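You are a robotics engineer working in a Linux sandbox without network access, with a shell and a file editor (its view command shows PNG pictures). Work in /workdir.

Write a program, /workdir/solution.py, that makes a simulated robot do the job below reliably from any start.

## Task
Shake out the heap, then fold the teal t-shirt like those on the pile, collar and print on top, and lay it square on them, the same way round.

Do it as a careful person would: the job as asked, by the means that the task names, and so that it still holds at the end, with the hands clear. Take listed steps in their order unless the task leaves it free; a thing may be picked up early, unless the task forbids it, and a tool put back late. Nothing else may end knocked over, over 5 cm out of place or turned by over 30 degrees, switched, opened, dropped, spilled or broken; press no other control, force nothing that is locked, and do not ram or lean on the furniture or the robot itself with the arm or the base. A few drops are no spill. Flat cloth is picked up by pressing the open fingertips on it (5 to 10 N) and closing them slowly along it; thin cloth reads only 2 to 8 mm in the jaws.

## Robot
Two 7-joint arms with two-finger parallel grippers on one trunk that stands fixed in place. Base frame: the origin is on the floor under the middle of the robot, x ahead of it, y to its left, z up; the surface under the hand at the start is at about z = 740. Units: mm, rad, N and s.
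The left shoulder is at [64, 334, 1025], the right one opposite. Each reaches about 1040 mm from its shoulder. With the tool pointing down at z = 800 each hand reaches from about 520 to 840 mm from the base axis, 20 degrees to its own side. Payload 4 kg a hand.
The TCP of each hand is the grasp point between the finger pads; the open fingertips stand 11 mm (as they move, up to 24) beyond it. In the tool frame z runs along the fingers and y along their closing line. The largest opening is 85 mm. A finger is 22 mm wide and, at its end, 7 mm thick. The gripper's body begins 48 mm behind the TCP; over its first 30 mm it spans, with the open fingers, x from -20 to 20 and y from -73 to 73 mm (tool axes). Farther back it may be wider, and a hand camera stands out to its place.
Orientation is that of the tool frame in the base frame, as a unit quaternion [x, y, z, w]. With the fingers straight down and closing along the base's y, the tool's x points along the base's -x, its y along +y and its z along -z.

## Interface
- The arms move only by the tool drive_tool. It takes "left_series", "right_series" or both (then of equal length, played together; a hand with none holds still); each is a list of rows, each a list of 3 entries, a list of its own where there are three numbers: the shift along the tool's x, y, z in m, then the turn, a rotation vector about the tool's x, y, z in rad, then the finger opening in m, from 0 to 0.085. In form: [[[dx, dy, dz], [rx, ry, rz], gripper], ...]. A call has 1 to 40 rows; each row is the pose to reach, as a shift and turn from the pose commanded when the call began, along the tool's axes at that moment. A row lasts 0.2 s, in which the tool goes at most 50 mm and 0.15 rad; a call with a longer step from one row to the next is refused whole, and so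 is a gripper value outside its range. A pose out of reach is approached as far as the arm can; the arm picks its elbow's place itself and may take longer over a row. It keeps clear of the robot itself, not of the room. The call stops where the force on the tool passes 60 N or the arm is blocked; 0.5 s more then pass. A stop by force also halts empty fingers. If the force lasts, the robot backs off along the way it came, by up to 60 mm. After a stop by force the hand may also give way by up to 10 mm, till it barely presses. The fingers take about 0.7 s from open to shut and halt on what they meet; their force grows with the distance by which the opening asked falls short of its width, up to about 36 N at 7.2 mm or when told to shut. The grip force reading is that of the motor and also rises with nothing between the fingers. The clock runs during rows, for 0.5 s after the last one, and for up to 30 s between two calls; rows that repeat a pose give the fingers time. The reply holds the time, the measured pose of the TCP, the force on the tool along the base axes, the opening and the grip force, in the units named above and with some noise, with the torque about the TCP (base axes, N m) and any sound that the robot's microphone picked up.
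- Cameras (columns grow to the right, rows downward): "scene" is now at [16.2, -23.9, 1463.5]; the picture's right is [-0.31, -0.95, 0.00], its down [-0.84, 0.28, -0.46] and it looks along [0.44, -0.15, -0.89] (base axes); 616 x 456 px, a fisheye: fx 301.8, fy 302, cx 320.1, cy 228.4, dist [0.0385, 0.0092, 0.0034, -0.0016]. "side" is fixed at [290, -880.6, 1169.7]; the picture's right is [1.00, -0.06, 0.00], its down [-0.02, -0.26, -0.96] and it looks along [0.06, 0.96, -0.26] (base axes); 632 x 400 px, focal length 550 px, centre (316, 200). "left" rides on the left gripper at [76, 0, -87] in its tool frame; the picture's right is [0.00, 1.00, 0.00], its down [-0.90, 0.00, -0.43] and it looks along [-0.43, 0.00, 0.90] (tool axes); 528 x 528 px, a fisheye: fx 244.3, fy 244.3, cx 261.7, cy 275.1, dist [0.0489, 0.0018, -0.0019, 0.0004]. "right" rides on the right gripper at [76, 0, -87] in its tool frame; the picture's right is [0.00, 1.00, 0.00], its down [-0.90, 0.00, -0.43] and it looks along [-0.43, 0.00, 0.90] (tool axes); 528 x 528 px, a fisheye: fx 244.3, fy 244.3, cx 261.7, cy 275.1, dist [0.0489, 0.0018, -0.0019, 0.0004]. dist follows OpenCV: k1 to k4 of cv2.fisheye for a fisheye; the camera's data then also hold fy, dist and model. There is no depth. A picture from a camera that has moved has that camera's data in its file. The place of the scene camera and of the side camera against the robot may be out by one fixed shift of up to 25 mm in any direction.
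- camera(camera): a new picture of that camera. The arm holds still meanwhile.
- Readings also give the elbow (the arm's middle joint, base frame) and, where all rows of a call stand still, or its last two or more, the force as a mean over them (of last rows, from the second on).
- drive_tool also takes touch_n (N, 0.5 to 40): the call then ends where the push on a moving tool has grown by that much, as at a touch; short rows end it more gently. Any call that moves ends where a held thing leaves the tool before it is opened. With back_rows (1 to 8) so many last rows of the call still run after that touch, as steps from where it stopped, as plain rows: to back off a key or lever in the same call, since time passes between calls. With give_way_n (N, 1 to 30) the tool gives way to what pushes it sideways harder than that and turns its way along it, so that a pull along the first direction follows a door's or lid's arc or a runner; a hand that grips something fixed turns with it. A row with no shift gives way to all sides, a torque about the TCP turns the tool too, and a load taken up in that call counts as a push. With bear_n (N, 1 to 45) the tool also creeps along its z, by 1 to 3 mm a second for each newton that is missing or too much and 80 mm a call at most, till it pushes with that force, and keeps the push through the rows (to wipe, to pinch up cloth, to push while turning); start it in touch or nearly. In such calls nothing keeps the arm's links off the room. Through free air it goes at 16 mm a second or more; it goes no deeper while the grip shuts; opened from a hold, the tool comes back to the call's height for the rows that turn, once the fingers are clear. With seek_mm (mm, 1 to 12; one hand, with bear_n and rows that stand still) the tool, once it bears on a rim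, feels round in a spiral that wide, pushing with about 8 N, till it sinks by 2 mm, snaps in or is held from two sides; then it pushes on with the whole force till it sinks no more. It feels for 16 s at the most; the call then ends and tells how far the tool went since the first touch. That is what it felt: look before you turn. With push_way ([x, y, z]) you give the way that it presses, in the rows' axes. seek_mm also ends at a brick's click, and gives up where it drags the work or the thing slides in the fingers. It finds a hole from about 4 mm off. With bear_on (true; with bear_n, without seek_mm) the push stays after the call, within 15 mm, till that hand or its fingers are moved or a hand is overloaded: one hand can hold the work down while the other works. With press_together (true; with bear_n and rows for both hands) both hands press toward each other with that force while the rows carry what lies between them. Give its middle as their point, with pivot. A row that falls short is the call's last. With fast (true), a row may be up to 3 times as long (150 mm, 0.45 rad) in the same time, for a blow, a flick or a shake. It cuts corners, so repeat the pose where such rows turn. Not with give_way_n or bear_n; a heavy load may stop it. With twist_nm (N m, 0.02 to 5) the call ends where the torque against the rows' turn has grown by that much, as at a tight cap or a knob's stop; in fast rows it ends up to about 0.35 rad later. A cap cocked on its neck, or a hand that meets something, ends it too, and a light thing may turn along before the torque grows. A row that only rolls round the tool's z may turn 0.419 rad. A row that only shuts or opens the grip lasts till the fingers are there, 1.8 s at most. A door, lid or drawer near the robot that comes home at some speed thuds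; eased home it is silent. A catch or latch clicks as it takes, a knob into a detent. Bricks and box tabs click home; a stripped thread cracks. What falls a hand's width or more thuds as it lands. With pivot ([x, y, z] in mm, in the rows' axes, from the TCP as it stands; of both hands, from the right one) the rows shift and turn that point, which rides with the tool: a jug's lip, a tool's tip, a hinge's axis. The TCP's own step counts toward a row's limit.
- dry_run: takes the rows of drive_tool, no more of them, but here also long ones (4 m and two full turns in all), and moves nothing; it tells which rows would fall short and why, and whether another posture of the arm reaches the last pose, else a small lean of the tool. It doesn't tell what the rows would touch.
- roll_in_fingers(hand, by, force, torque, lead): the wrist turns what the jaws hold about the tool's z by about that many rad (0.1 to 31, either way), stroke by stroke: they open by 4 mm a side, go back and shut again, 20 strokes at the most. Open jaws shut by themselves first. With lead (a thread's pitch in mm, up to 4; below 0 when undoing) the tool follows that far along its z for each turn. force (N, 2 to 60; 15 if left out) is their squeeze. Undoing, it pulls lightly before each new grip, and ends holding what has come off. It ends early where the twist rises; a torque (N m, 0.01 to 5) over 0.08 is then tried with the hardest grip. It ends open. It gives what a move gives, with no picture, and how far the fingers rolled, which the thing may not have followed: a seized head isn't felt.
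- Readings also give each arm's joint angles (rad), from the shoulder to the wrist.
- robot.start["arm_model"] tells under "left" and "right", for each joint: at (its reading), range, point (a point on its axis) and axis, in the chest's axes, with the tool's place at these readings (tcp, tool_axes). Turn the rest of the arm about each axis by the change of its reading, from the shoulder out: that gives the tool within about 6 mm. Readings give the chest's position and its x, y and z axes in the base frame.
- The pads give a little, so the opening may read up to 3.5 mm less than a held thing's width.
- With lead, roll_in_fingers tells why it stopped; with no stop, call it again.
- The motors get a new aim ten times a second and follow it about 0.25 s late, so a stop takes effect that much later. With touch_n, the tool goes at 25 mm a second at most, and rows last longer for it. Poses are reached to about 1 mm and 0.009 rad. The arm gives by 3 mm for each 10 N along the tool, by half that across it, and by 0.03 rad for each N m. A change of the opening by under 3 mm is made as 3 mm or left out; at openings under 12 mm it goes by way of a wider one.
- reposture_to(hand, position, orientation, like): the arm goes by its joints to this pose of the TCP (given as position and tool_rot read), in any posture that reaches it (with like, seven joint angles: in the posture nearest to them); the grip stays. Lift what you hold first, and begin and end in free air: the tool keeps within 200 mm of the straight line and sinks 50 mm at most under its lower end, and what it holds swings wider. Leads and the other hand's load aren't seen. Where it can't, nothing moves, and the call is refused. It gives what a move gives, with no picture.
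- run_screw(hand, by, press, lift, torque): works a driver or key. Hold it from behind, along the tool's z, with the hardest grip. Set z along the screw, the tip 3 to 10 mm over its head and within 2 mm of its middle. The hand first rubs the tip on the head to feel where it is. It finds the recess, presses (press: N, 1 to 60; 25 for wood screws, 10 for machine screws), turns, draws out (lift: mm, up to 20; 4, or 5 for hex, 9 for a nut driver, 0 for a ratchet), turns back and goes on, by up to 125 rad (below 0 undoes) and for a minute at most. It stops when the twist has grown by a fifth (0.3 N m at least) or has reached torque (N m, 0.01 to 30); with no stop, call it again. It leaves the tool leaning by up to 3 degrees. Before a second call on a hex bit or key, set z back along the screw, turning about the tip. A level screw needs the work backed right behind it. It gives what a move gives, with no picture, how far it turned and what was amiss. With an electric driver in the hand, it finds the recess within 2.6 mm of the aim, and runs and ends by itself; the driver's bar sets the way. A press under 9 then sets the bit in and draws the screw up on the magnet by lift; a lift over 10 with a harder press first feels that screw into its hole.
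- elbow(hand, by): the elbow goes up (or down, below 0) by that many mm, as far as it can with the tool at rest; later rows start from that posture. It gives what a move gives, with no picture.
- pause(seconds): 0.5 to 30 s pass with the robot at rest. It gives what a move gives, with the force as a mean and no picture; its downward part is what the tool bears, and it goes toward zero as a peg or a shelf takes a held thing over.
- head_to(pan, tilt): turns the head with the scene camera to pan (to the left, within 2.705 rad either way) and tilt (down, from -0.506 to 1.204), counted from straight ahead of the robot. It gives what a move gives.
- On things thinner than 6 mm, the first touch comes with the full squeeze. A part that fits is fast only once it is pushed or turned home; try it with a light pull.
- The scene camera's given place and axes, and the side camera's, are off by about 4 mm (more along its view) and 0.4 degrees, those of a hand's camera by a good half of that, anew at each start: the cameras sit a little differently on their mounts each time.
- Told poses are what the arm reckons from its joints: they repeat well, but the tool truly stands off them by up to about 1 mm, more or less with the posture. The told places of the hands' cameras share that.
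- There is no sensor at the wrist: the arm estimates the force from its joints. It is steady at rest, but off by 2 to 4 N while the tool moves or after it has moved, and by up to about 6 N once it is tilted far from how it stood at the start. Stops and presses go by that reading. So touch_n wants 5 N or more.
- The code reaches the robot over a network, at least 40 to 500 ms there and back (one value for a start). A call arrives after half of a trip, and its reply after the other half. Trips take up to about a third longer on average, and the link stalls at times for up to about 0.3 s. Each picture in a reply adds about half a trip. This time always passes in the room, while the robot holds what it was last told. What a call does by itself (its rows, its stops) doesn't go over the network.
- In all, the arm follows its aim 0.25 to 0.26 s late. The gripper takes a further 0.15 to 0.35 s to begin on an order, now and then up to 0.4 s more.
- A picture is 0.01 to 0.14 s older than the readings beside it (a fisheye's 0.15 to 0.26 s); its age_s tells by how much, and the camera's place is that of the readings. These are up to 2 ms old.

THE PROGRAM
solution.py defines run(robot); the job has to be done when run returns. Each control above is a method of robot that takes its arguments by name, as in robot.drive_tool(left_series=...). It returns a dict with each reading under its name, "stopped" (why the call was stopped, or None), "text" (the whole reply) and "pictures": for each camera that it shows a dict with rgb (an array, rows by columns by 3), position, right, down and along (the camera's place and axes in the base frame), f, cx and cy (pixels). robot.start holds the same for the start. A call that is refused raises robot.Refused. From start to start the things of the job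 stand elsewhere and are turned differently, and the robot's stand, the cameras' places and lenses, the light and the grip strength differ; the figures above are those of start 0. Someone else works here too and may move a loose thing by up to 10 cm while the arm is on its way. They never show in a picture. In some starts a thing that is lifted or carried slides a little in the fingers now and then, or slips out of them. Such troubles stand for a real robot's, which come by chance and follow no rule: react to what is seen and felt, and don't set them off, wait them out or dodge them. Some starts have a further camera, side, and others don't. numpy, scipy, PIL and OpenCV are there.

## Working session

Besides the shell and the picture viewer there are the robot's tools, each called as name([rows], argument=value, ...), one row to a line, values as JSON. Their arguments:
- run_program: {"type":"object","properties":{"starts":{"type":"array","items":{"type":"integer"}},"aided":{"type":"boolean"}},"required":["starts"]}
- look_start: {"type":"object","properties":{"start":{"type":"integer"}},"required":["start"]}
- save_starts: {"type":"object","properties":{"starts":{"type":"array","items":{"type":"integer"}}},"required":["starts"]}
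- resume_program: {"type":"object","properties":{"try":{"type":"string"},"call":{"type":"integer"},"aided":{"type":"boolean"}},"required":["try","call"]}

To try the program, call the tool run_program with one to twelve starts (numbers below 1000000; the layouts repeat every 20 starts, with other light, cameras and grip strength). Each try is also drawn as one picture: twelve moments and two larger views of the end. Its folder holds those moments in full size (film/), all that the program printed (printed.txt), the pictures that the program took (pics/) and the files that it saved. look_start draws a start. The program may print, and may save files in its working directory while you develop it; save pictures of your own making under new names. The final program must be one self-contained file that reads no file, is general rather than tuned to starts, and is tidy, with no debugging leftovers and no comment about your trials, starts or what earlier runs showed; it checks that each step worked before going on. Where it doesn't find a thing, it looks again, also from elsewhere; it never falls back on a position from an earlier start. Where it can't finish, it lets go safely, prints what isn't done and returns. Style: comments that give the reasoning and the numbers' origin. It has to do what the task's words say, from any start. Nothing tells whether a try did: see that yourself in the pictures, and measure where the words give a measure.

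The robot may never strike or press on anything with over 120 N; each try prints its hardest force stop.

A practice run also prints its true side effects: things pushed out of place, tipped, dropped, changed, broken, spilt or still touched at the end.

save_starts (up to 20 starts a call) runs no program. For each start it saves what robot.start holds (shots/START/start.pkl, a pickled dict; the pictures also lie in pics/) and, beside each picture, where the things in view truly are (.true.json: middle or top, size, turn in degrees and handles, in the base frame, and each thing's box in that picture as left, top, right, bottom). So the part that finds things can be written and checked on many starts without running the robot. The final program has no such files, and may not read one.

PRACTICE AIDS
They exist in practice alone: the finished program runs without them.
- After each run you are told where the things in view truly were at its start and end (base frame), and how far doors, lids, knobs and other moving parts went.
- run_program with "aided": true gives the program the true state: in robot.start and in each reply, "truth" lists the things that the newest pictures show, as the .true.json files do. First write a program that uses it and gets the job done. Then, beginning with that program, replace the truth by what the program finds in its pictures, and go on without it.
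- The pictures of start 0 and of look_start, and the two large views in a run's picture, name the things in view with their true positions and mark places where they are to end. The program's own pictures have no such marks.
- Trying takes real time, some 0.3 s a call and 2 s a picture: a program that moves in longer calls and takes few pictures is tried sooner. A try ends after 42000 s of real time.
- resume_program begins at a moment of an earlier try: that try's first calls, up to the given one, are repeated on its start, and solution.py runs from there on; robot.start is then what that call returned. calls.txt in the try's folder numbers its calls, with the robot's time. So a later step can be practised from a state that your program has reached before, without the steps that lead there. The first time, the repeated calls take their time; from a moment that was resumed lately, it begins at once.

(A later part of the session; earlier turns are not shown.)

View /workdir/runs/023_start215/film.png

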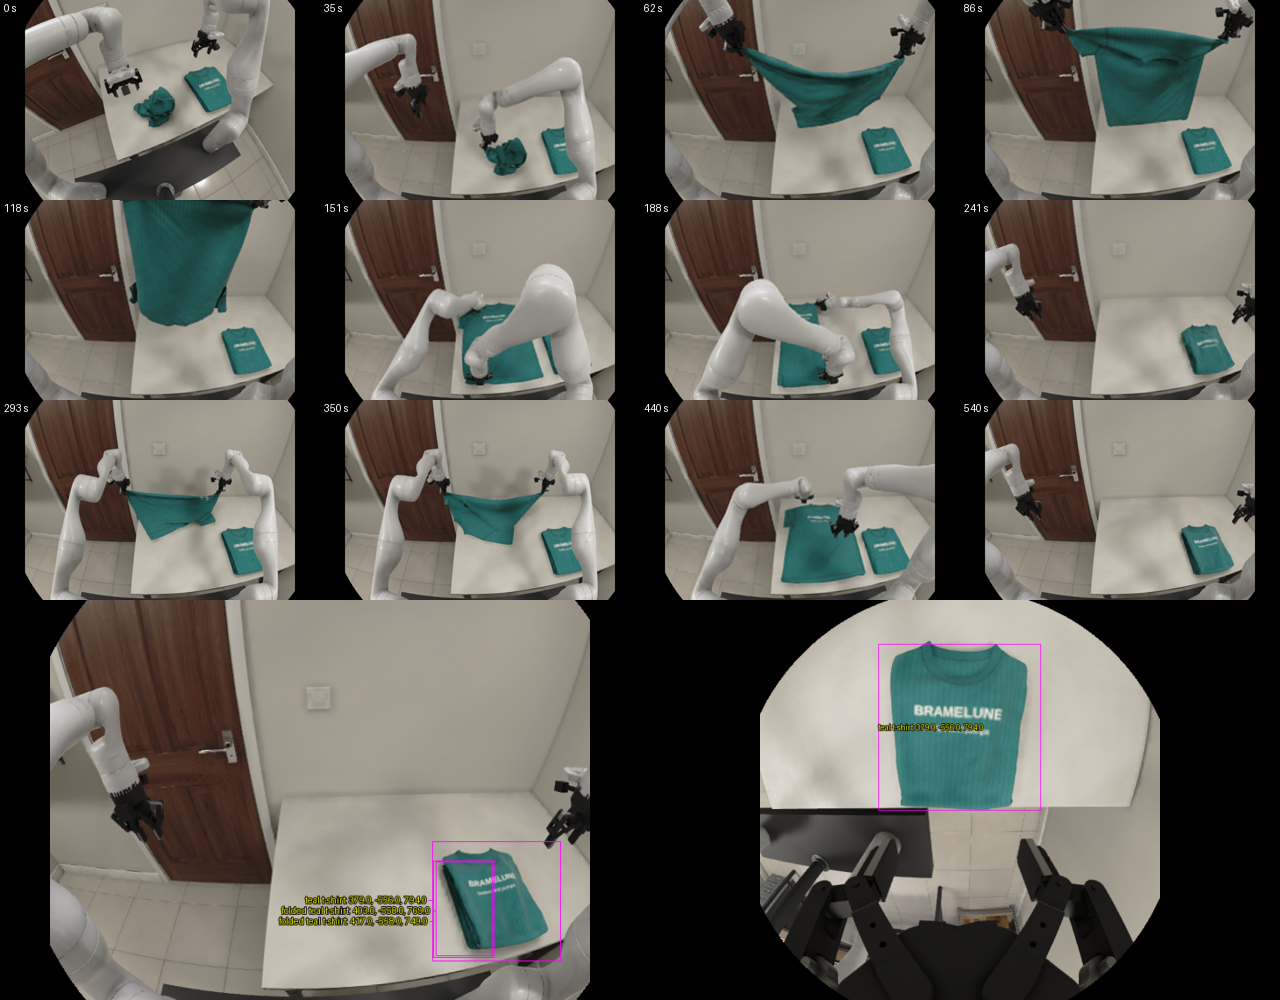

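run_program(starts=[220,222,223,225,226,227,229,230,235,236,241,251], aided=false)

```text
start 220: the program ran to its end; ended at 231 s after 101 calls; force stops 0; side effects: none; picture: runs/024_start220/film.png
truly, at the start (base frame, mm): teal t-shirt middle [393.0, -157.0, 784.0], its own corners (two of the hem, then the upper outer ends) [[487.0, -149.0, 744.0], [383.0, -176.0, 742.0], [474.0, -32.0, 752.0], [462.0, -217.0, 741.0]], the middle of its top edge [284.0, -126.0, 745.0], 12% lying open; folded teal t-shirt middle [406.0, -609.0, 769.0], turned -89.0 degrees; folded teal t-shirt middle [420.0, -606.0, 749.0], turned -90.0 degrees
truly, at the end (base frame, mm): teal t-shirt middle [381.0, -604.0, 793.0], its own corners (two of the hem, then the upper outer ends) [[512.0, -516.0, 784.0], [498.0, -683.0, 792.0], [470.0, -632.0, 790.0], [480.0, -556.0, 787.0]], the middle of its top edge [575.0, -607.0, 781.0], 31% lying open; folded teal t-shirt middle [406.0, -609.0, 769.0], turned -89.0 degrees; folded teal t-shirt middle [420.0, -606.0, 749.0], turned -90.0 degrees
truly, parts that move: second light switch rocker turns from -7 (shut) to 7 (open) degrees: 7 at the start, 7 to 7 on the way, 7 at the end; light switch rocker turns from -7 (shut) to 7 (open) degrees: 7 at the start, 7 to 7 on the way, 7 at the end; door lever turns from 0 (shut) to 40 (open) degrees: -0 at the start, -0 to -0 on the way, -0 at the end
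The shirt lies folded on the pile.

start 222: the program ran to its end; ended at 247 s after 100 calls; force stops 0; side effects: none; picture: runs/024_start222/film.png
truly, at the start (base frame, mm): teal t-shirt middle [393.0, -157.0, 784.0], its own corners (two of the hem, then the upper outer ends) [[487.0, -149.0, 744.0], [383.0, -176.0, 742.0], [474.0, -32.0, 752.0], [462.0, -217.0, 741.0]], the middle of its top edge [284.0, -126.0, 745.0], 12% lying open; folded teal t-shirt middle [414.0, -597.0, 769.0], turned -90.0 degrees; folded teal t-shirt middle [429.0, -595.0, 749.0], turned -91.0 degrees
truly, at the end (base frame, mm): teal t-shirt middle [385.0, -597.0, 794.0], its own corners (two of the hem, then the upper outer ends) [[497.0, -506.0, 792.0], [475.0, -672.0, 781.0], [486.0, -610.0, 801.0], [479.0, -578.0, 787.0]], the middle of its top edge [575.0, -612.0, 781.0], 30% lying open; folded teal t-shirt middle [414.0, -597.0, 769.0], turned -90.0 degrees; folded teal t-shirt middle [429.0, -595.0, 749.0], turned -91.0 degrees
truly, parts that move: door lever turns from 0 (shut) to 40 (open) degrees: -0 at the start, -0 to -0 on the way, -0 at the end; light switch rocker turns from -7 (shut) to 7 (open) degrees: 7 at the start, 7 to 7 on the way, 7 at the end; second light switch rocker turns from -7 (shut) to 7 (open) degrees: 7 at the start, 7 to 7 on the way, 7 at the end
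The shirt lies folded on the pile.

start 223: the program ran to its end; ended at 232 s after 100 calls; force stops 0; side effects: none; picture: runs/024_start223/film.png
truly, at the start (base frame, mm): teal t-shirt middle [377.0, -113.0, 784.0], its own corners (two of the hem, then the upper outer ends) [[283.0, -121.0, 744.0], [387.0, -94.0, 742.0], [296.0, -238.0, 752.0], [308.0, -53.0, 741.0]], the middle of its top edge [486.0, -144.0, 745.0], 12% lying open; folded teal t-shirt middle [421.0, -587.0, 769.0], turned -96.0 degrees; folded teal t-shirt middle [435.0, -593.0, 749.0], turned -98.0 degrees
truly, at the end (base frame, mm): teal t-shirt middle [402.0, -587.0, 795.0], its own corners (two of the hem, then the upper outer ends) [[549.0, -551.0, 788.0], [493.0, -672.0, 785.0], [500.0, -605.0, 801.0], [494.0, -597.0, 784.0]], the middle of its top edge [585.0, -608.0, 781.0], 29% lying open; folded teal t-shirt middle [421.0, -587.0, 769.0], turned -96.0 degrees; folded teal t-shirt middle [435.0, -593.0, 749.0], turned -98.0 degrees
truly, parts that move: light switch rocker turns from -7 (shut) to 7 (open) degrees: 7 at the start, 7 to 7 on the way, 7 at the end; second light switch rocker turns from -7 (shut) to 7 (open) degrees: 7 at the start, 7 to 7 on the way, 7 at the end; door lever turns from 0 (shut) to 40 (open) degrees: -0 at the start, -0 to -0 on the way, -0 at the end
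The shirt lies folded on the pile.

start 225: the program ran to its end; ended at 252 s after 100 calls; force stops 0; side effects: none; picture: runs/024_start225/film.png
truly, at the start (base frame, mm): teal t-shirt middle [393.0, -157.0, 784.0], its own corners (two of the hem, then the upper outer ends) [[487.0, -149.0, 744.0], [383.0, -176.0, 742.0], [474.0, -32.0, 752.0], [462.0, -217.0, 741.0]], the middle of its top edge [284.0, -126.0, 745.0], 12% lying open; folded teal t-shirt middle [406.0, -501.0, 769.0], turned -84.0 degrees; folded teal t-shirt middle [419.0, -492.0, 749.0], turned -86.0 degrees
truly, at the end (base frame, mm): teal t-shirt middle [383.0, -505.0, 793.0], its own corners (two of the hem, then the upper outer ends) [[517.0, -432.0, 784.0], [509.0, -583.0, 789.0], [476.0, -478.0, 802.0], [479.0, -477.0, 784.0]], the middle of its top edge [567.0, -489.0, 781.0], 30% lying open; folded teal t-shirt middle [406.0, -501.0, 769.0], turned -84.0 degrees; folded teal t-shirt middle [419.0, -492.0, 749.0], turned -86.0 degrees
truly, parts that move: light switch rocker turns from -7 (shut) to 7 (open) degrees: 7 at the start, 7 to 7 on the way, 7 at the end; second light switch rocker turns from -7 (shut) to 7 (open) degrees: 7 at the start, 7 to 7 on the way, 7 at the end; door lever turns from 0 (shut) to 40 (open) degrees: -0 at the start, -0 to -0 on the way, -0 at the end
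The shirt lies folded on the pile.

start 226: the program ran to its end; ended at 228 s after 100 calls; force stops 0; side effects: none; picture: runs/024_start226/film.png
truly, at the start (base frame, mm): teal t-shirt middle [393.0, -157.0, 784.0], its own corners (two of the hem, then the upper outer ends) [[487.0, -149.0, 744.0], [383.0, -176.0, 742.0], [474.0, -32.0, 752.0], [462.0, -217.0, 741.0]], the middle of its top edge [284.0, -126.0, 745.0], 12% lying open; folded teal t-shirt middle [408.0, -532.0, 769.0], turned -86.0 degrees; folded teal t-shirt middle [421.0, -525.0, 749.0], turned -87.0 degrees
truly, at the end (base frame, mm): teal t-shirt middle [382.0, -542.0, 795.0], its own corners (two of the hem, then the upper outer ends) [[510.0, -495.0, 794.0], [494.0, -572.0, 787.0], [488.0, -561.0, 803.0], [471.0, -535.0, 812.0]], the middle of its top edge [567.0, -531.0, 781.0], 29% lying open; folded teal t-shirt middle [408.0, -532.0, 769.0], turned -86.0 degrees; folded teal t-shirt middle [421.0, -525.0, 749.0], turned -87.0 degrees
truly, parts that move: light switch rocker turns from -7 (shut) to 7 (open) degrees: 7 at the start, 7 to 7 on the way, 7 at the end; second light switch rocker turns from -7 (shut) to 7 (open) degrees: 7 at the start, 7 to 7 on the way, 7 at the end; door lever turns from 0 (shut) to 40 (open) degrees: -0 at the start, -0 to -0 on the way, -0 at the end
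The shirt lies folded on the pile.

start 227: the program ran to its end; ended at 250 s after 100 calls; force stops 0; side effects: none; picture: runs/024_start227/film.png
truly, at the start (base frame, mm): teal t-shirt middle [393.0, -157.0, 784.0], its own corners (two of the hem, then the upper outer ends) [[487.0, -149.0, 744.0], [383.0, -176.0, 742.0], [474.0, -32.0, 752.0], [462.0, -217.0, 741.0]], the middle of its top edge [284.0, -126.0, 745.0], 12% lying open; folded teal t-shirt middle [395.0, -496.0, 769.0], turned -89.0 degrees; folded teal t-shirt middle [408.0, -492.0, 749.0], turned -90.0 degrees
truly, at the end (base frame, mm): teal t-shirt middle [371.0, -497.0, 793.0], its own corners (two of the hem, then the upper outer ends) [[500.0, -438.0, 791.0], [492.0, -571.0, 786.0], [458.0, -478.0, 797.0], [474.0, -494.0, 789.0]], the middle of its top edge [560.0, -500.0, 781.0], 29% lying open; folded teal t-shirt middle [395.0, -496.0, 769.0], turned -89.0 degrees; folded teal t-shirt middle [408.0, -492.0, 749.0], turned -90.0 degrees
truly, parts that move: second light switch rocker turns from -7 (shut) to 7 (open) degrees: 7 at the start, 7 to 7 on the way, 7 at the end; door lever turns from 0 (shut) to 40 (open) degrees: -0 at the start, -0 to -0 on the way, -0 at the end; light switch rocker turns from -7 (shut) to 7 (open) degrees: 7 at the start, 7 to 7 on the way, 7 at the end
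The shirt lies folded on the pile.

start 229: the program ran to its end; ended at 236 s after 100 calls; force stops 0; side effects: none; picture: runs/024_start229/film.png
truly, at the start (base frame, mm): teal t-shirt middle [393.0, -157.0, 784.0], its own corners (two of the hem, then the upper outer ends) [[487.0, -149.0, 744.0], [383.0, -176.0, 742.0], [474.0, -32.0, 752.0], [462.0, -217.0, 741.0]], the middle of its top edge [284.0, -126.0, 745.0], 12% lying open; folded teal t-shirt middle [430.0, -562.0, 769.0], turned -82.0 degrees; folded teal t-shirt middle [441.0, -549.0, 749.0], turned -84.0 degrees
truly, at the end (base frame, mm): teal t-shirt middle [405.0, -568.0, 793.0], its own corners (two of the hem, then the upper outer ends) [[540.0, -505.0, 786.0], [521.0, -607.0, 797.0], [506.0, -561.0, 802.0], [497.0, -540.0, 791.0]], the middle of its top edge [590.0, -554.0, 781.0], 29% lying open; folded teal t-shirt middle [430.0, -562.0, 769.0], turned -82.0 degrees; folded teal t-shirt middle [441.0, -549.0, 749.0], turned -84.0 degrees
truly, parts that move: light switch rocker turns from -7 (shut) to 7 (open) degrees: 7 at the start, 7 to 7 on the way, 7 at the end; second light switch rocker turns from -7 (shut) to 7 (open) degrees: 7 at the start, 7 to 7 on the way, 7 at the end; door lever turns from 0 (shut) to 40 (open) degrees: -0 at the start, -0 to -0 on the way, -0 at the end
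The shirt lies folded on the pile.

start 230: the program ran to its end; ended at 263 s after 100 calls; force stops 0; side effects: none; picture: runs/024_start230/film.png
truly, at the start (base frame, mm): teal t-shirt middle [377.0, -112.0, 784.0], its own corners (two of the hem, then the upper outer ends) [[283.0, -120.0, 744.0], [387.0, -94.0, 742.0], [297.0, -238.0, 752.0], [308.0, -53.0, 741.0]], the middle of its top edge [486.0, -144.0, 745.0], 12% lying open; folded teal t-shirt middle [420.0, -571.0, 769.0], turned -100.0 degrees; folded teal t-shirt middle [433.0, -573.0, 749.0], turned -101.0 degrees
truly, at the end (base frame, mm): teal t-shirt middle [398.0, -567.0, 794.0], its own corners (two of the hem, then the upper outer ends) [[547.0, -525.0, 790.0], [485.0, -628.0, 785.0], [487.0, -602.0, 792.0], [495.0, -573.0, 804.0]], the middle of its top edge [578.0, -598.0, 781.0], 29% lying open; folded teal t-shirt middle [420.0, -571.0, 769.0], turned -100.0 degrees; folded teal t-shirt middle [433.0, -573.0, 749.0], turned -101.0 degrees
truly, parts that move: light switch rocker turns from -7 (shut) to 7 (open) degrees: 7 at the start, 7 to 7 on the way, 7 at the end; second light switch rocker turns from -7 (shut) to 7 (open) degrees: 7 at the start, 7 to 7 on the way, 7 at the end; door lever turns from 0 (shut) to 40 (open) degrees: -0 at the start, -0 to -0 on the way, -0 at the end
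The shirt lies folded on the pile.

start 235: the program ran to its end; ended at 252 s after 100 calls; force stops 0; side effects: none; picture: runs/024_start235/film.png
truly, at the start (base frame, mm): teal t-shirt middle [393.0, -157.0, 784.0], its own corners (two of the hem, then the upper outer ends) [[487.0, -149.0, 744.0], [383.0, -176.0, 742.0], [474.0, -32.0, 752.0], [462.0, -217.0, 741.0]], the middle of its top edge [284.0, -126.0, 745.0], 12% lying open; folded teal t-shirt middle [403.0, -558.0, 769.0], turned -91.0 degrees; folded teal t-shirt middle [417.0, -558.0, 749.0], turned -92.0 degrees
truly, at the end (base frame, mm): teal t-shirt middle [380.0, -563.0, 794.0], its own corners (two of the hem, then the upper outer ends) [[509.0, -506.0, 787.0], [492.0, -645.0, 796.0], [480.0, -591.0, 802.0], [482.0, -553.0, 792.0]], the middle of its top edge [566.0, -561.0, 781.0], 30% lying open; folded teal t-shirt middle [403.0, -558.0, 769.0], turned -91.0 degrees; folded teal t-shirt middle [417.0, -558.0, 749.0], turned -92.0 degrees
truly, parts that move: light switch rocker turns from -7 (shut) to 7 (open) degrees: 7 at the start, 7 to 7 on the way, 7 at the end; second light switch rocker turns from -7 (shut) to 7 (open) degrees: 7 at the start, 7 to 7 on the way, 7 at the end; door lever turns from 0 (shut) to 40 (open) degrees: -0 at the start, -0 to -0 on the way, -0 at the end
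The shirt lies folded on the pile.

start 236: the program ran to its end; ended at 251 s after 100 calls; force stops 0; side effects: none; picture: runs/024_start236/film.png
truly, at the start (base frame, mm): teal t-shirt middle [393.0, -157.0, 784.0], its own corners (two of the hem, then the upper outer ends) [[487.0, -149.0, 744.0], [383.0, -176.0, 742.0], [474.0, -32.0, 752.0], [462.0, -217.0, 741.0]], the middle of its top edge [284.0, -126.0, 745.0], 12% lying open; folded teal t-shirt middle [428.0, -560.0, 769.0], turned -83.0 degrees; folded teal t-shirt middle [439.0, -548.0, 749.0], turned -84.0 degrees
truly, at the end (base frame, mm): teal t-shirt middle [405.0, -563.0, 793.0], its own corners (two of the hem, then the upper outer ends) [[539.0, -452.0, 782.0], [529.0, -581.0, 785.0], [509.0, -554.0, 806.0], [500.0, -546.0, 786.0]], the middle of its top edge [585.0, -547.0, 781.0], 28% lying open; folded teal t-shirt middle [427.0, -560.0, 769.0], turned -83.0 degrees; folded teal t-shirt middle [439.0, -548.0, 749.0], turned -84.0 degrees
truly, parts that move: light switch rocker turns from -7 (shut) to 7 (open) degrees: 7 at the start, 7 to 7 on the way, 7 at the end; second light switch rocker turns from -7 (shut) to 7 (open) degrees: 7 at the start, 7 to 7 on the way, 7 at the end; door lever turns from 0 (shut) to 40 (open) degrees: -0 at the start, -0 to -0 on the way, -0 at the end
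The shirt lies folded on the pile.

start 241: the program ran to its end; ended at 239 s after 100 calls; force stops 0; side effects: none; picture: runs/024_start241/film.png
truly, at the start (base frame, mm): teal t-shirt middle [393.0, -157.0, 784.0], its own corners (two of the hem, then the upper outer ends) [[487.0, -149.0, 744.0], [383.0, -176.0, 742.0], [474.0, -32.0, 752.0], [462.0, -217.0, 741.0]], the middle of its top edge [284.0, -126.0, 745.0], 12% lying open; folded teal t-shirt middle [416.0, -560.0, 769.0], turned -91.0 degrees; folded teal t-shirt middle [430.0, -559.0, 749.0], turned -92.0 degrees
truly, at the end (base frame, mm): teal t-shirt middle [395.0, -564.0, 798.0], its own corners (two of the hem, then the upper outer ends) [[500.0, -481.0, 784.0], [456.0, -624.0, 787.0], [470.0, -572.0, 798.0], [469.0, -554.0, 802.0]], the middle of its top edge [601.0, -569.0, 797.0], 31% lying open; folded teal t-shirt middle [416.0, -560.0, 769.0], turned -91.0 degrees; folded teal t-shirt middle [430.0, -559.0, 749.0], turned -92.0 degrees
truly, parts that move: light switch rocker turns from -7 (shut) to 7 (open) degrees: 7 at the start, 7 to 7 on the way, 7 at the end; second light switch rocker turns from -7 (shut) to 7 (open) degrees: 7 at the start, 7 to 7 on the way, 7 at the end; door lever turns from 0 (shut) to 40 (open) degrees: -0 at the start, -0 to -0 on the way, -0 at the end
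The shirt lies folded on the pile.

start 251: the program ran to its end; ended at 232 s after 101 calls; force stops 0; side effects: none; picture: runs/024_start251/film.png
truly, at the start (base frame, mm): teal t-shirt middle [393.0, -157.0, 784.0], its own corners (two of the hem, then the upper outer ends) [[487.0, -149.0, 744.0], [383.0, -176.0, 742.0], [474.0, -32.0, 752.0], [462.0, -217.0, 741.0]], the middle of its top edge [284.0, -126.0, 745.0], 12% lying open; folded teal t-shirt middle [439.0, -627.0, 769.0], turned -105.0 degrees; folded teal t-shirt middle [450.0, -624.0, 749.0], turned -107.0 degrees
truly, at the end (base frame, mm): teal t-shirt middle [417.0, -615.0, 794.0], its own corners (two of the hem, then the upper outer ends) [[574.0, -579.0, 781.0], [492.0, -718.0, 795.0], [486.0, -666.0, 793.0], [514.0, -659.0, 793.0]], the middle of its top edge [603.0, -655.0, 781.0], 30% lying open; folded teal t-shirt middle [439.0, -627.0, 769.0], turned -105.0 degrees; folded teal t-shirt middle [450.0, -624.0, 749.0], turned -107.0 degrees
truly, parts that move: light switch rocker turns from -7 (shut) to 7 (open) degrees: 7 at the start, 7 to 7 on the way, 7 at the end; second light switch rocker turns from -7 (shut) to 7 (open) degrees: 7 at the start, 7 to 7 on the way, 7 at the end; door lever turns from 0 (shut) to 40 (open) degrees: -0 at the start, -0 to -0 on the way, -0 at the end
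The shirt lies folded on the pile.
```

```bash
cd /workdir; cmp solution.py dev2/final23.py && echo same; cd dev2; cat fin.py; python3 fin.py 024; cp /workdir/view/a.png /workdir/view/fin24.png
```

```text
same
"""end pictures of unaided runs, rectified in the TRUE pile frame, with measures"""
import sys,glob,json,numpy as np
exec(open('vision.py').read()); exec(open('motion.py').read()); exec(open('job.py').read())
src=open('hook.py').read(); exec(src[src.index('def local_view'):src.index('class Dev')])
np.set_printoptions(precision=0,suppress=True,linewidth=220)
def load(f):
    p=json.load(open(f)); p={k:(np.array(v) if isinstance(v,list) else v) for k,v in p.items()}; p['rgb']=cv2.imread(f[:-4]+'png')[:,:,::-1].copy(); return p
ims=[]
for r in sys.argv[1].split(','):
  for d in sorted(glob.glob(f'/workdir/runs/{r}_*')):
    n=int(d.split('start')[-1]); T=json.load(open(f'/workdir/shots/{n%20}/pics/000_scene.true.json'))['things']
    t=[t for t in T if t['name'].startswith('folded') and t['centre'][2]>760][0]; a=t['yaw']+90
    F=sorted(glob.glob(d+'/pics/*_right.json')); pic=load(F[-1]); bare=load(F[-2])
    pile=Frame(np.array(t['centre'][:2])+176*towards(a),a)       # true box is 372 x 286: t from -10 to 362
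    L=Lay(plan([pic],PILE_TOP+14),pile)
    le=np.array([L.edge(1,a,a+30) for a in (60,130,200,270,320)]); ri=np.array([L.edge(-1,a,a+30) for a in (60,130,200,270,320)])
    print(n,'L',le,'R',ri,'max',L.edge(1,0,362,98),L.edge(-1,0,362,98),'crease',np.array([L.end(s) for s in (110,0,-110)]),'neck',np.array([L.end(s,-1) for s in (72,0,-72)]),'print',np.array(L.print))
    im,px=local_view([pic],pile,792,1,(-50,420),(-200,200)); im=np.ascontiguousarray(im)
    cv2.rectangle(im,px(-10,143),px(362,-143),(255,0,0),1); cv2.putText(im,str(n),(4,22),0,0.8,(255,0,0),2); ims.append(cv2.resize(im,None,fx=.85,fy=.85,interpolation=cv2.INTER_AREA))
while len(ims)%4: ims.append(ims[0]*0)
cv2.imwrite('/workdir/view/a.png',np.vstack([np.hstack(ims[i:i+4]) for i in range(0,len(ims),4)])[:,:,::-1])
220 L [151. 153. 147. 145. 145.] R [143. 141. 138. 133. 135.] max 155.0 143.0 crease [361. 369. 365.] neck [ 3. 15.  7.] print [152.  -5. 170.]
222 L [139. 149. 141. 137. 139.] R [145. 141. 141. 139. 139.] max 151.0 147.0 crease [373. 375. 375.] neck [19. 23. 15.] print [158. -16. 172.]
223 L [139. 139. 131. 128. 131.] R [153. 147. 145. 141. 135.] max 141.0 155.0 crease [351. 363. 363.] neck [ 1. 15.  3.] print [146.  -8. 176.]
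225 L [147. 147. 141. 137. 136.] R [149. 149. 143. 137. 137.] max 147.0 151.0 crease [367. 369. 371.] neck [ 3. 21.  5.] print [152.  -5. 174.]
226 L [131. 129. 127. 127. 127.] R [143. 141. 141. 138. 135.] max 131.0 143.0 crease [369. 369. 367.] neck [11. 23.  9.] print [150.  -8. 172.]
227 L [145. 143. 139. 137. 135.] R [145. 145. 141. 137. 139.] max 147.0 147.0 crease [369. 371. 371.] neck [ 3. 17.  3.] print [152.  -1. 174.]
229 L [131. 129. 131. 133. 135.] R [155. 147. 141. 135. 129.] max 135.0 157.0 crease [357. 369. 371.] neck [ 9. 19. 11.] print [148. -10. 168.]
230 L [155. 151. 149. 137. 135.] R [139. 141. 141. 138. 138.] max 155.0 141.0 crease [355. 361. 363.] neck [ 3. 15. -3.] print [148.  -4. 176.]
235 L [147. 145. 138. 135. 125.] R [151. 149. 147. 145. 141.] max 147.0 151.0 crease [357. 367. 365.] neck [ 3. 19.  5.] print [146.   0. 180.]
236 L [153. 146. 137. 133. 129.] R [139. 137. 133. 131. 129.] max 153.0 141.0 crease [361. 365. 363.] neck [ 7. 21.  3.] print [150.  -6. 172.]
241 L [137. 139. 137. 135. 131.] R [157. 149. 145. 145. 139.] max 139.0 157.0 crease [363. 365. 371.] neck [ 9. -7. -1.] print [156.  -7. 178.]
251 L [157. 155. 146. 129. 133.] R [135. 143. 143. 137. 137.] max 159.0 145.0 crease [361. 371. 369.] neck [ 7. 19. 13.] print [154.   5. 174.]
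```

View /workdir/view/fin24.png

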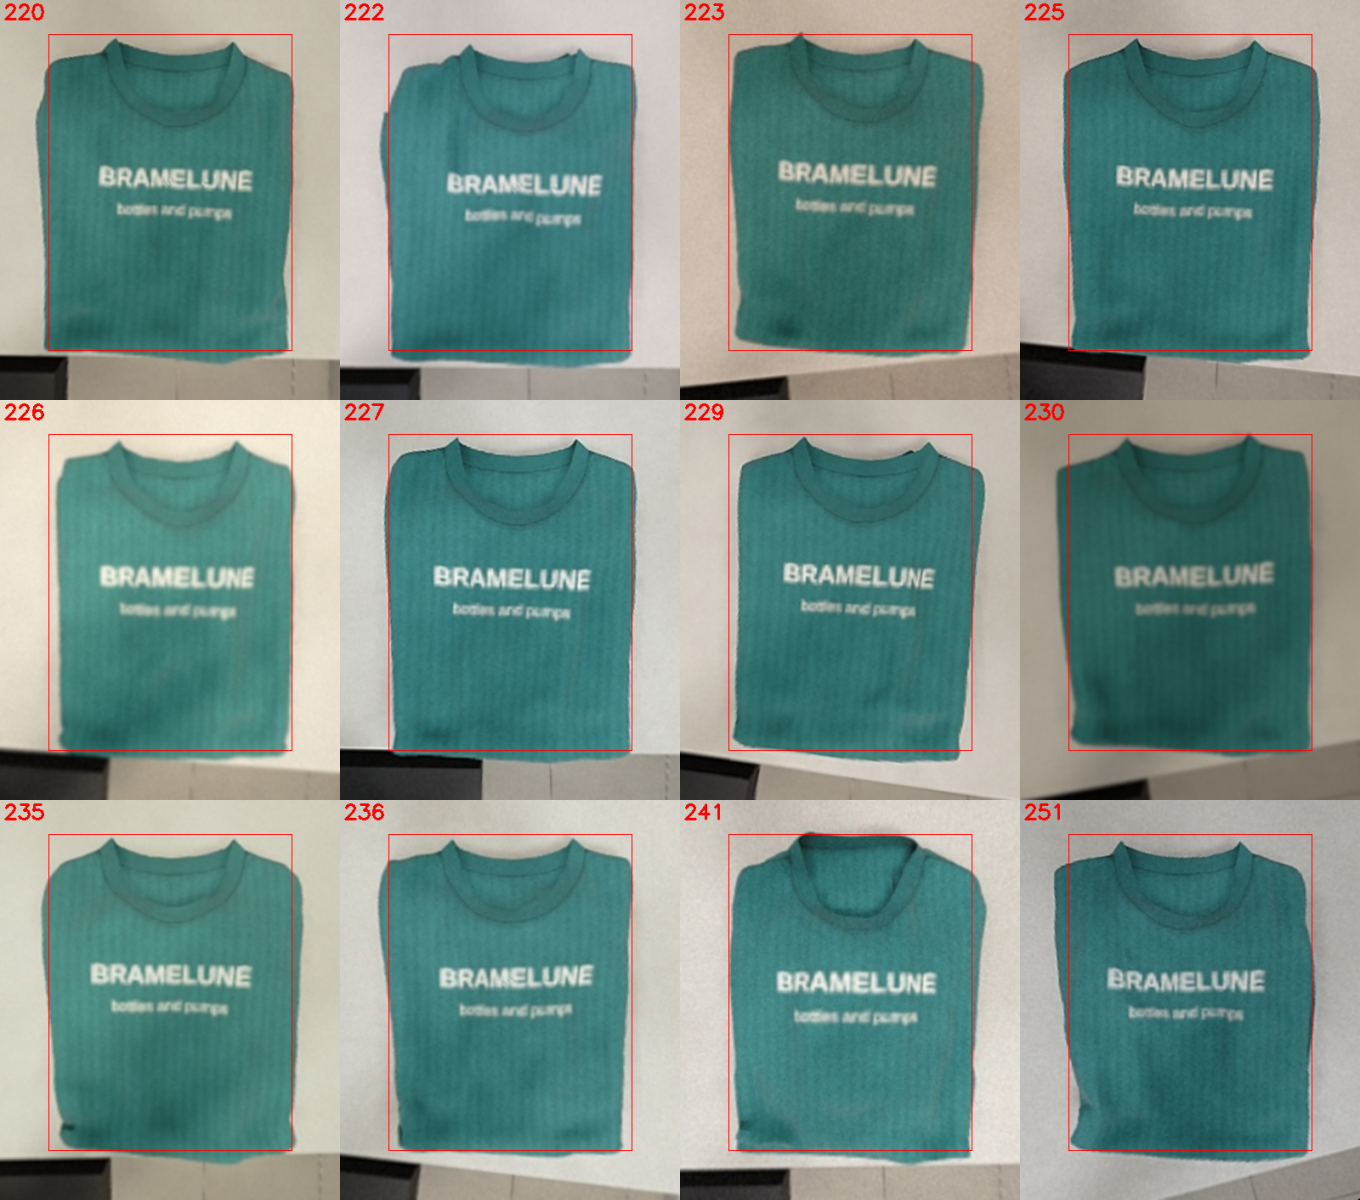

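View /workdir/runs/024_start241/film.png

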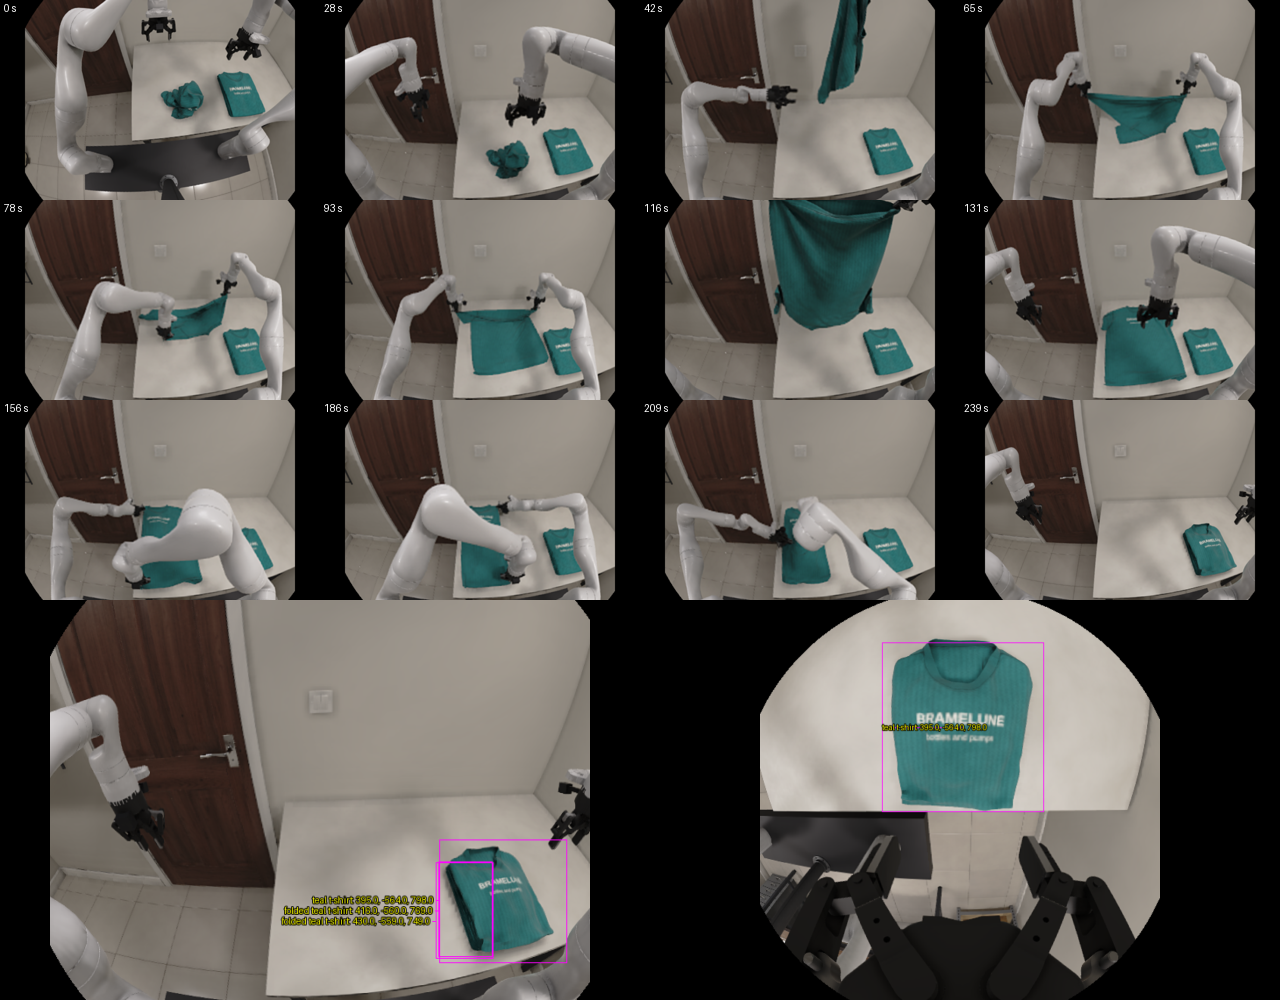

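```bash
cd /workdir; ls runs/024_start241/film runs/024_start241/pics | head -80; cd dev2; python3 stages.py 024 241; cp /workdir/view/a.png /workdir/view/st241.png; python3 fin.py 023 | cut -c1-140
```

```text
runs/024_start241/film:
00_0s.png
01_28s.png
02_42s.png
03_65s.png
04_78s.png
05_93s.png
06_116s.png
07_131s.png
08_156s.png
09_186s.png
10_209s.png
11_239s.png

runs/024_start241/pics:
000_left.json
000_left.png
000_right.json
000_right.png
000_scene.json
000_scene.png
000_side.json
000_side.png
007_right.json
007_right.png
009_right.json
009_right.png
012_right.json
012_right.png
014_right.json
014_right.png
016_right.json
016_right.png
026_left.json
026_left.png
028_left.json
028_left.png
036_scene.json
036_scene.png
041_left.json
041_left.png
057_left.json
057_left.png
058_right.json
058_right.png
074_right.json
074_right.png
076_right.json
076_right.png
092_right.json
092_right.png
094_right.json
094_right.png
108_right.json
108_right.png
111_right.json
111_right.png
113_right.json
113_right.png
127_right.json
127_right.png
220  A [ 915. -130.] 0 sc 0.83 B L[131. 131. 133.] C L[129. 131. 125.] R[145. 159. 163.] | final [149. 143.] flare 18
222  A [ 908. -119.] 1 sc 0.69 B L[131. 131. 131.] C L[141. 149. 153.] R[129. 129. 135.] | final [138. 145.] flare 13
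223  A [ 912. -153.] -1 sc 0.91 B L[127. 127. 127.] C L[131. 139. 145.] R[139. 133. 151.] | final [137. 153.] flare 20
225  A [ 923. -104.] 1 sc 0.97 B L[133. 131. 133.] C L[135. 139. 137.] R[131. 141. 155.] | final [147. 149.] flare 30
226  A [ 923. -119.] -1 sc 0.88 B L[129. 127. 127.] C L[135. 133. 133.] R[135. 137. 145.] | final [131. 143.] flare 4
227  A [ 923. -106.] 0 sc 0.94 B L[129. 129. 129.] C L[135. 141. 147.] R[133. 137. 147.] | final [145. 146.] flare 23
229  A [ 914. -112.] 1 sc 0.80 B L[131. 129. 133.] C L[133. 129. 139.] R[143. 141. 151.] | final [131. 156.] flare 11
230  A [ 905. -126.] -2 sc 0.77 B L[133. 135. 135.] C L[143. 145. 147.] R[133. 135. 141.] | final [155. 139.] flare 18
235  A [ 924. -151.] -2 sc 0.79 B L[135. 133. 137.] C L[135. 145. 153.] R[135. 137. 139.] | final [147. 151.] flare 28
236  A [ 922. -128.] -2 sc 0.81 B L[129. 129. 131.] C L[131. 135. 147.] R[133. 129. 133.] | final [153. 139.] flare 28
241  A [ 904. -115.] 1 sc 0.95 B L[131. 119. 105.] C L[135. 137. 121.] R[145. 137. 145.] | final [136. 155.] flare 11
251  A [902. -84.] 3 sc 0.71 B L[125. 121. 123.] C L[127. 131. 141.] R[145. 141. 143.] | final [157. 135.] flare 20
212 L [147. 149. 139. 131. 134.] R [137. 139. 140. 137. 135.] max 151.0 141.0 crease [357. 365. 359.] neck [ 3. 13. -1.] print [150.  -1. 17
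213 L [143. 139. 135. 131. 129.] R [147. 147. 141. 135. 137.] max 143.0 147.0 crease [351. 361. 359.] neck [ 3. 11.  5.] print [144.  -8. 17
214 L [145. 145. 133. 125. 123.] R [143. 145. 143. 141. 139.] max 147.0 145.0 crease [353. 361. 359.] neck [ 1.  9. -3.] print [140. -12. 17
215 L [145. 143. 139. 139. 135.] R [141. 137. 131. 131. 129.] max 145.0 141.0 crease [369. 373. 367.] neck [ 3. 21.  7.] print [144.   2. 17
216 L [145. 143. 139. 135. 131.] R [157. 157. 149. 145. 139.] max 147.0 159.0 crease [357. 365. 367.] neck [ 9. 15.  7.] print [146. -15. 17
217 L [145. 143. 137. 131. 135.] R [141. 139. 129. 129. 127.] max 147.0 141.76 crease [357. 367. 361.] neck [ 7. 13.  5.] print [150.  -6. 1
218 L [149. 145. 141. 133. 130.] R [139. 139. 139. 141. 138.] max 149.0 141.76 crease [359. 361. 357.] neck [-1. 11. -1.] print [146.   1. 1
219 L [141. 141. 137. 135. 134.] R [149. 147. 145. 135. 131.] max 143.0 151.0 crease [361. 371. 377.] neck [11. 21. 15.] print [152.  -4. 16
221 L [141. 141. 137. 129. 133.] R [131. 141. 135. 129. 129.] max 141.0 141.0 crease [359. 369. 369.] neck [13. 23.  5.] print [156.  -1. 17
224 L [149. 149. 141. 135. 129.] R [145. 147. 139. 137. 132.] max 149.0 147.0 crease [357. 363. 367.] neck [-5. 15.  5.] print [144.   3. 17
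228 L [139. 135. 131. 131. 129.] R [145. 143. 143. 137. 137.] max 139.0 147.0 crease [359. 365. 363.] neck [ 5. 21.  7.] print [150.  -5. 17
231 L [151. 147. 145. 142. 131.] R [137. 135. 131. 127. 125.] max 151.0 137.0 crease [361. 367. 365.] neck [ 7. 21.  9.] print [146.   8. 18
```

View /workdir/view/st241.png

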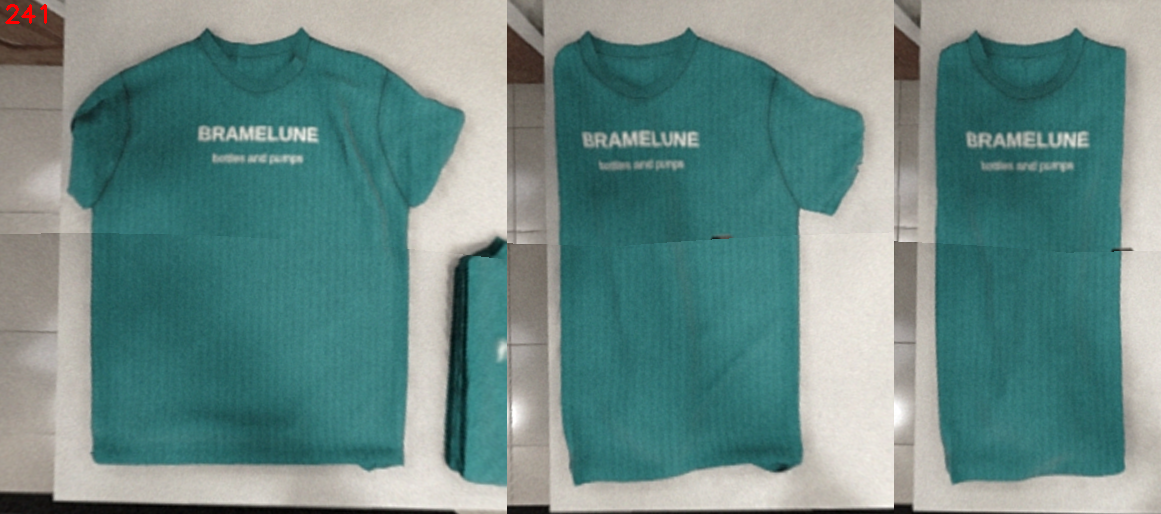

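```bash
cd /workdir; python3 -c "
import cv2,numpy as np
o=[]
for n in (241,235):
    import glob
    a=cv2.imread(sorted(glob.glob(f'runs/024_start{n}/film/*.png'))[-1]); h,w=a.shape[:2]
    a=cv2.resize(a[int(.5*h):int(.95*h),int(.65*w):int(.98*w)],(560,560),interpolation=cv2.INTER_CUBIC)
    b=cv2.imread(sorted(glob.glob(f'runs/024_start{n}/pics/*_right.png'))[-1])
    b=cv2.resize(b[30:300,130:400],(560,560),interpolation=cv2.INTER_CUBIC)
    o.append(np.hstack([a,b]))
cv2.imwrite('view/close241.png',np.vstack(o))"
```

```text
(no output)
```

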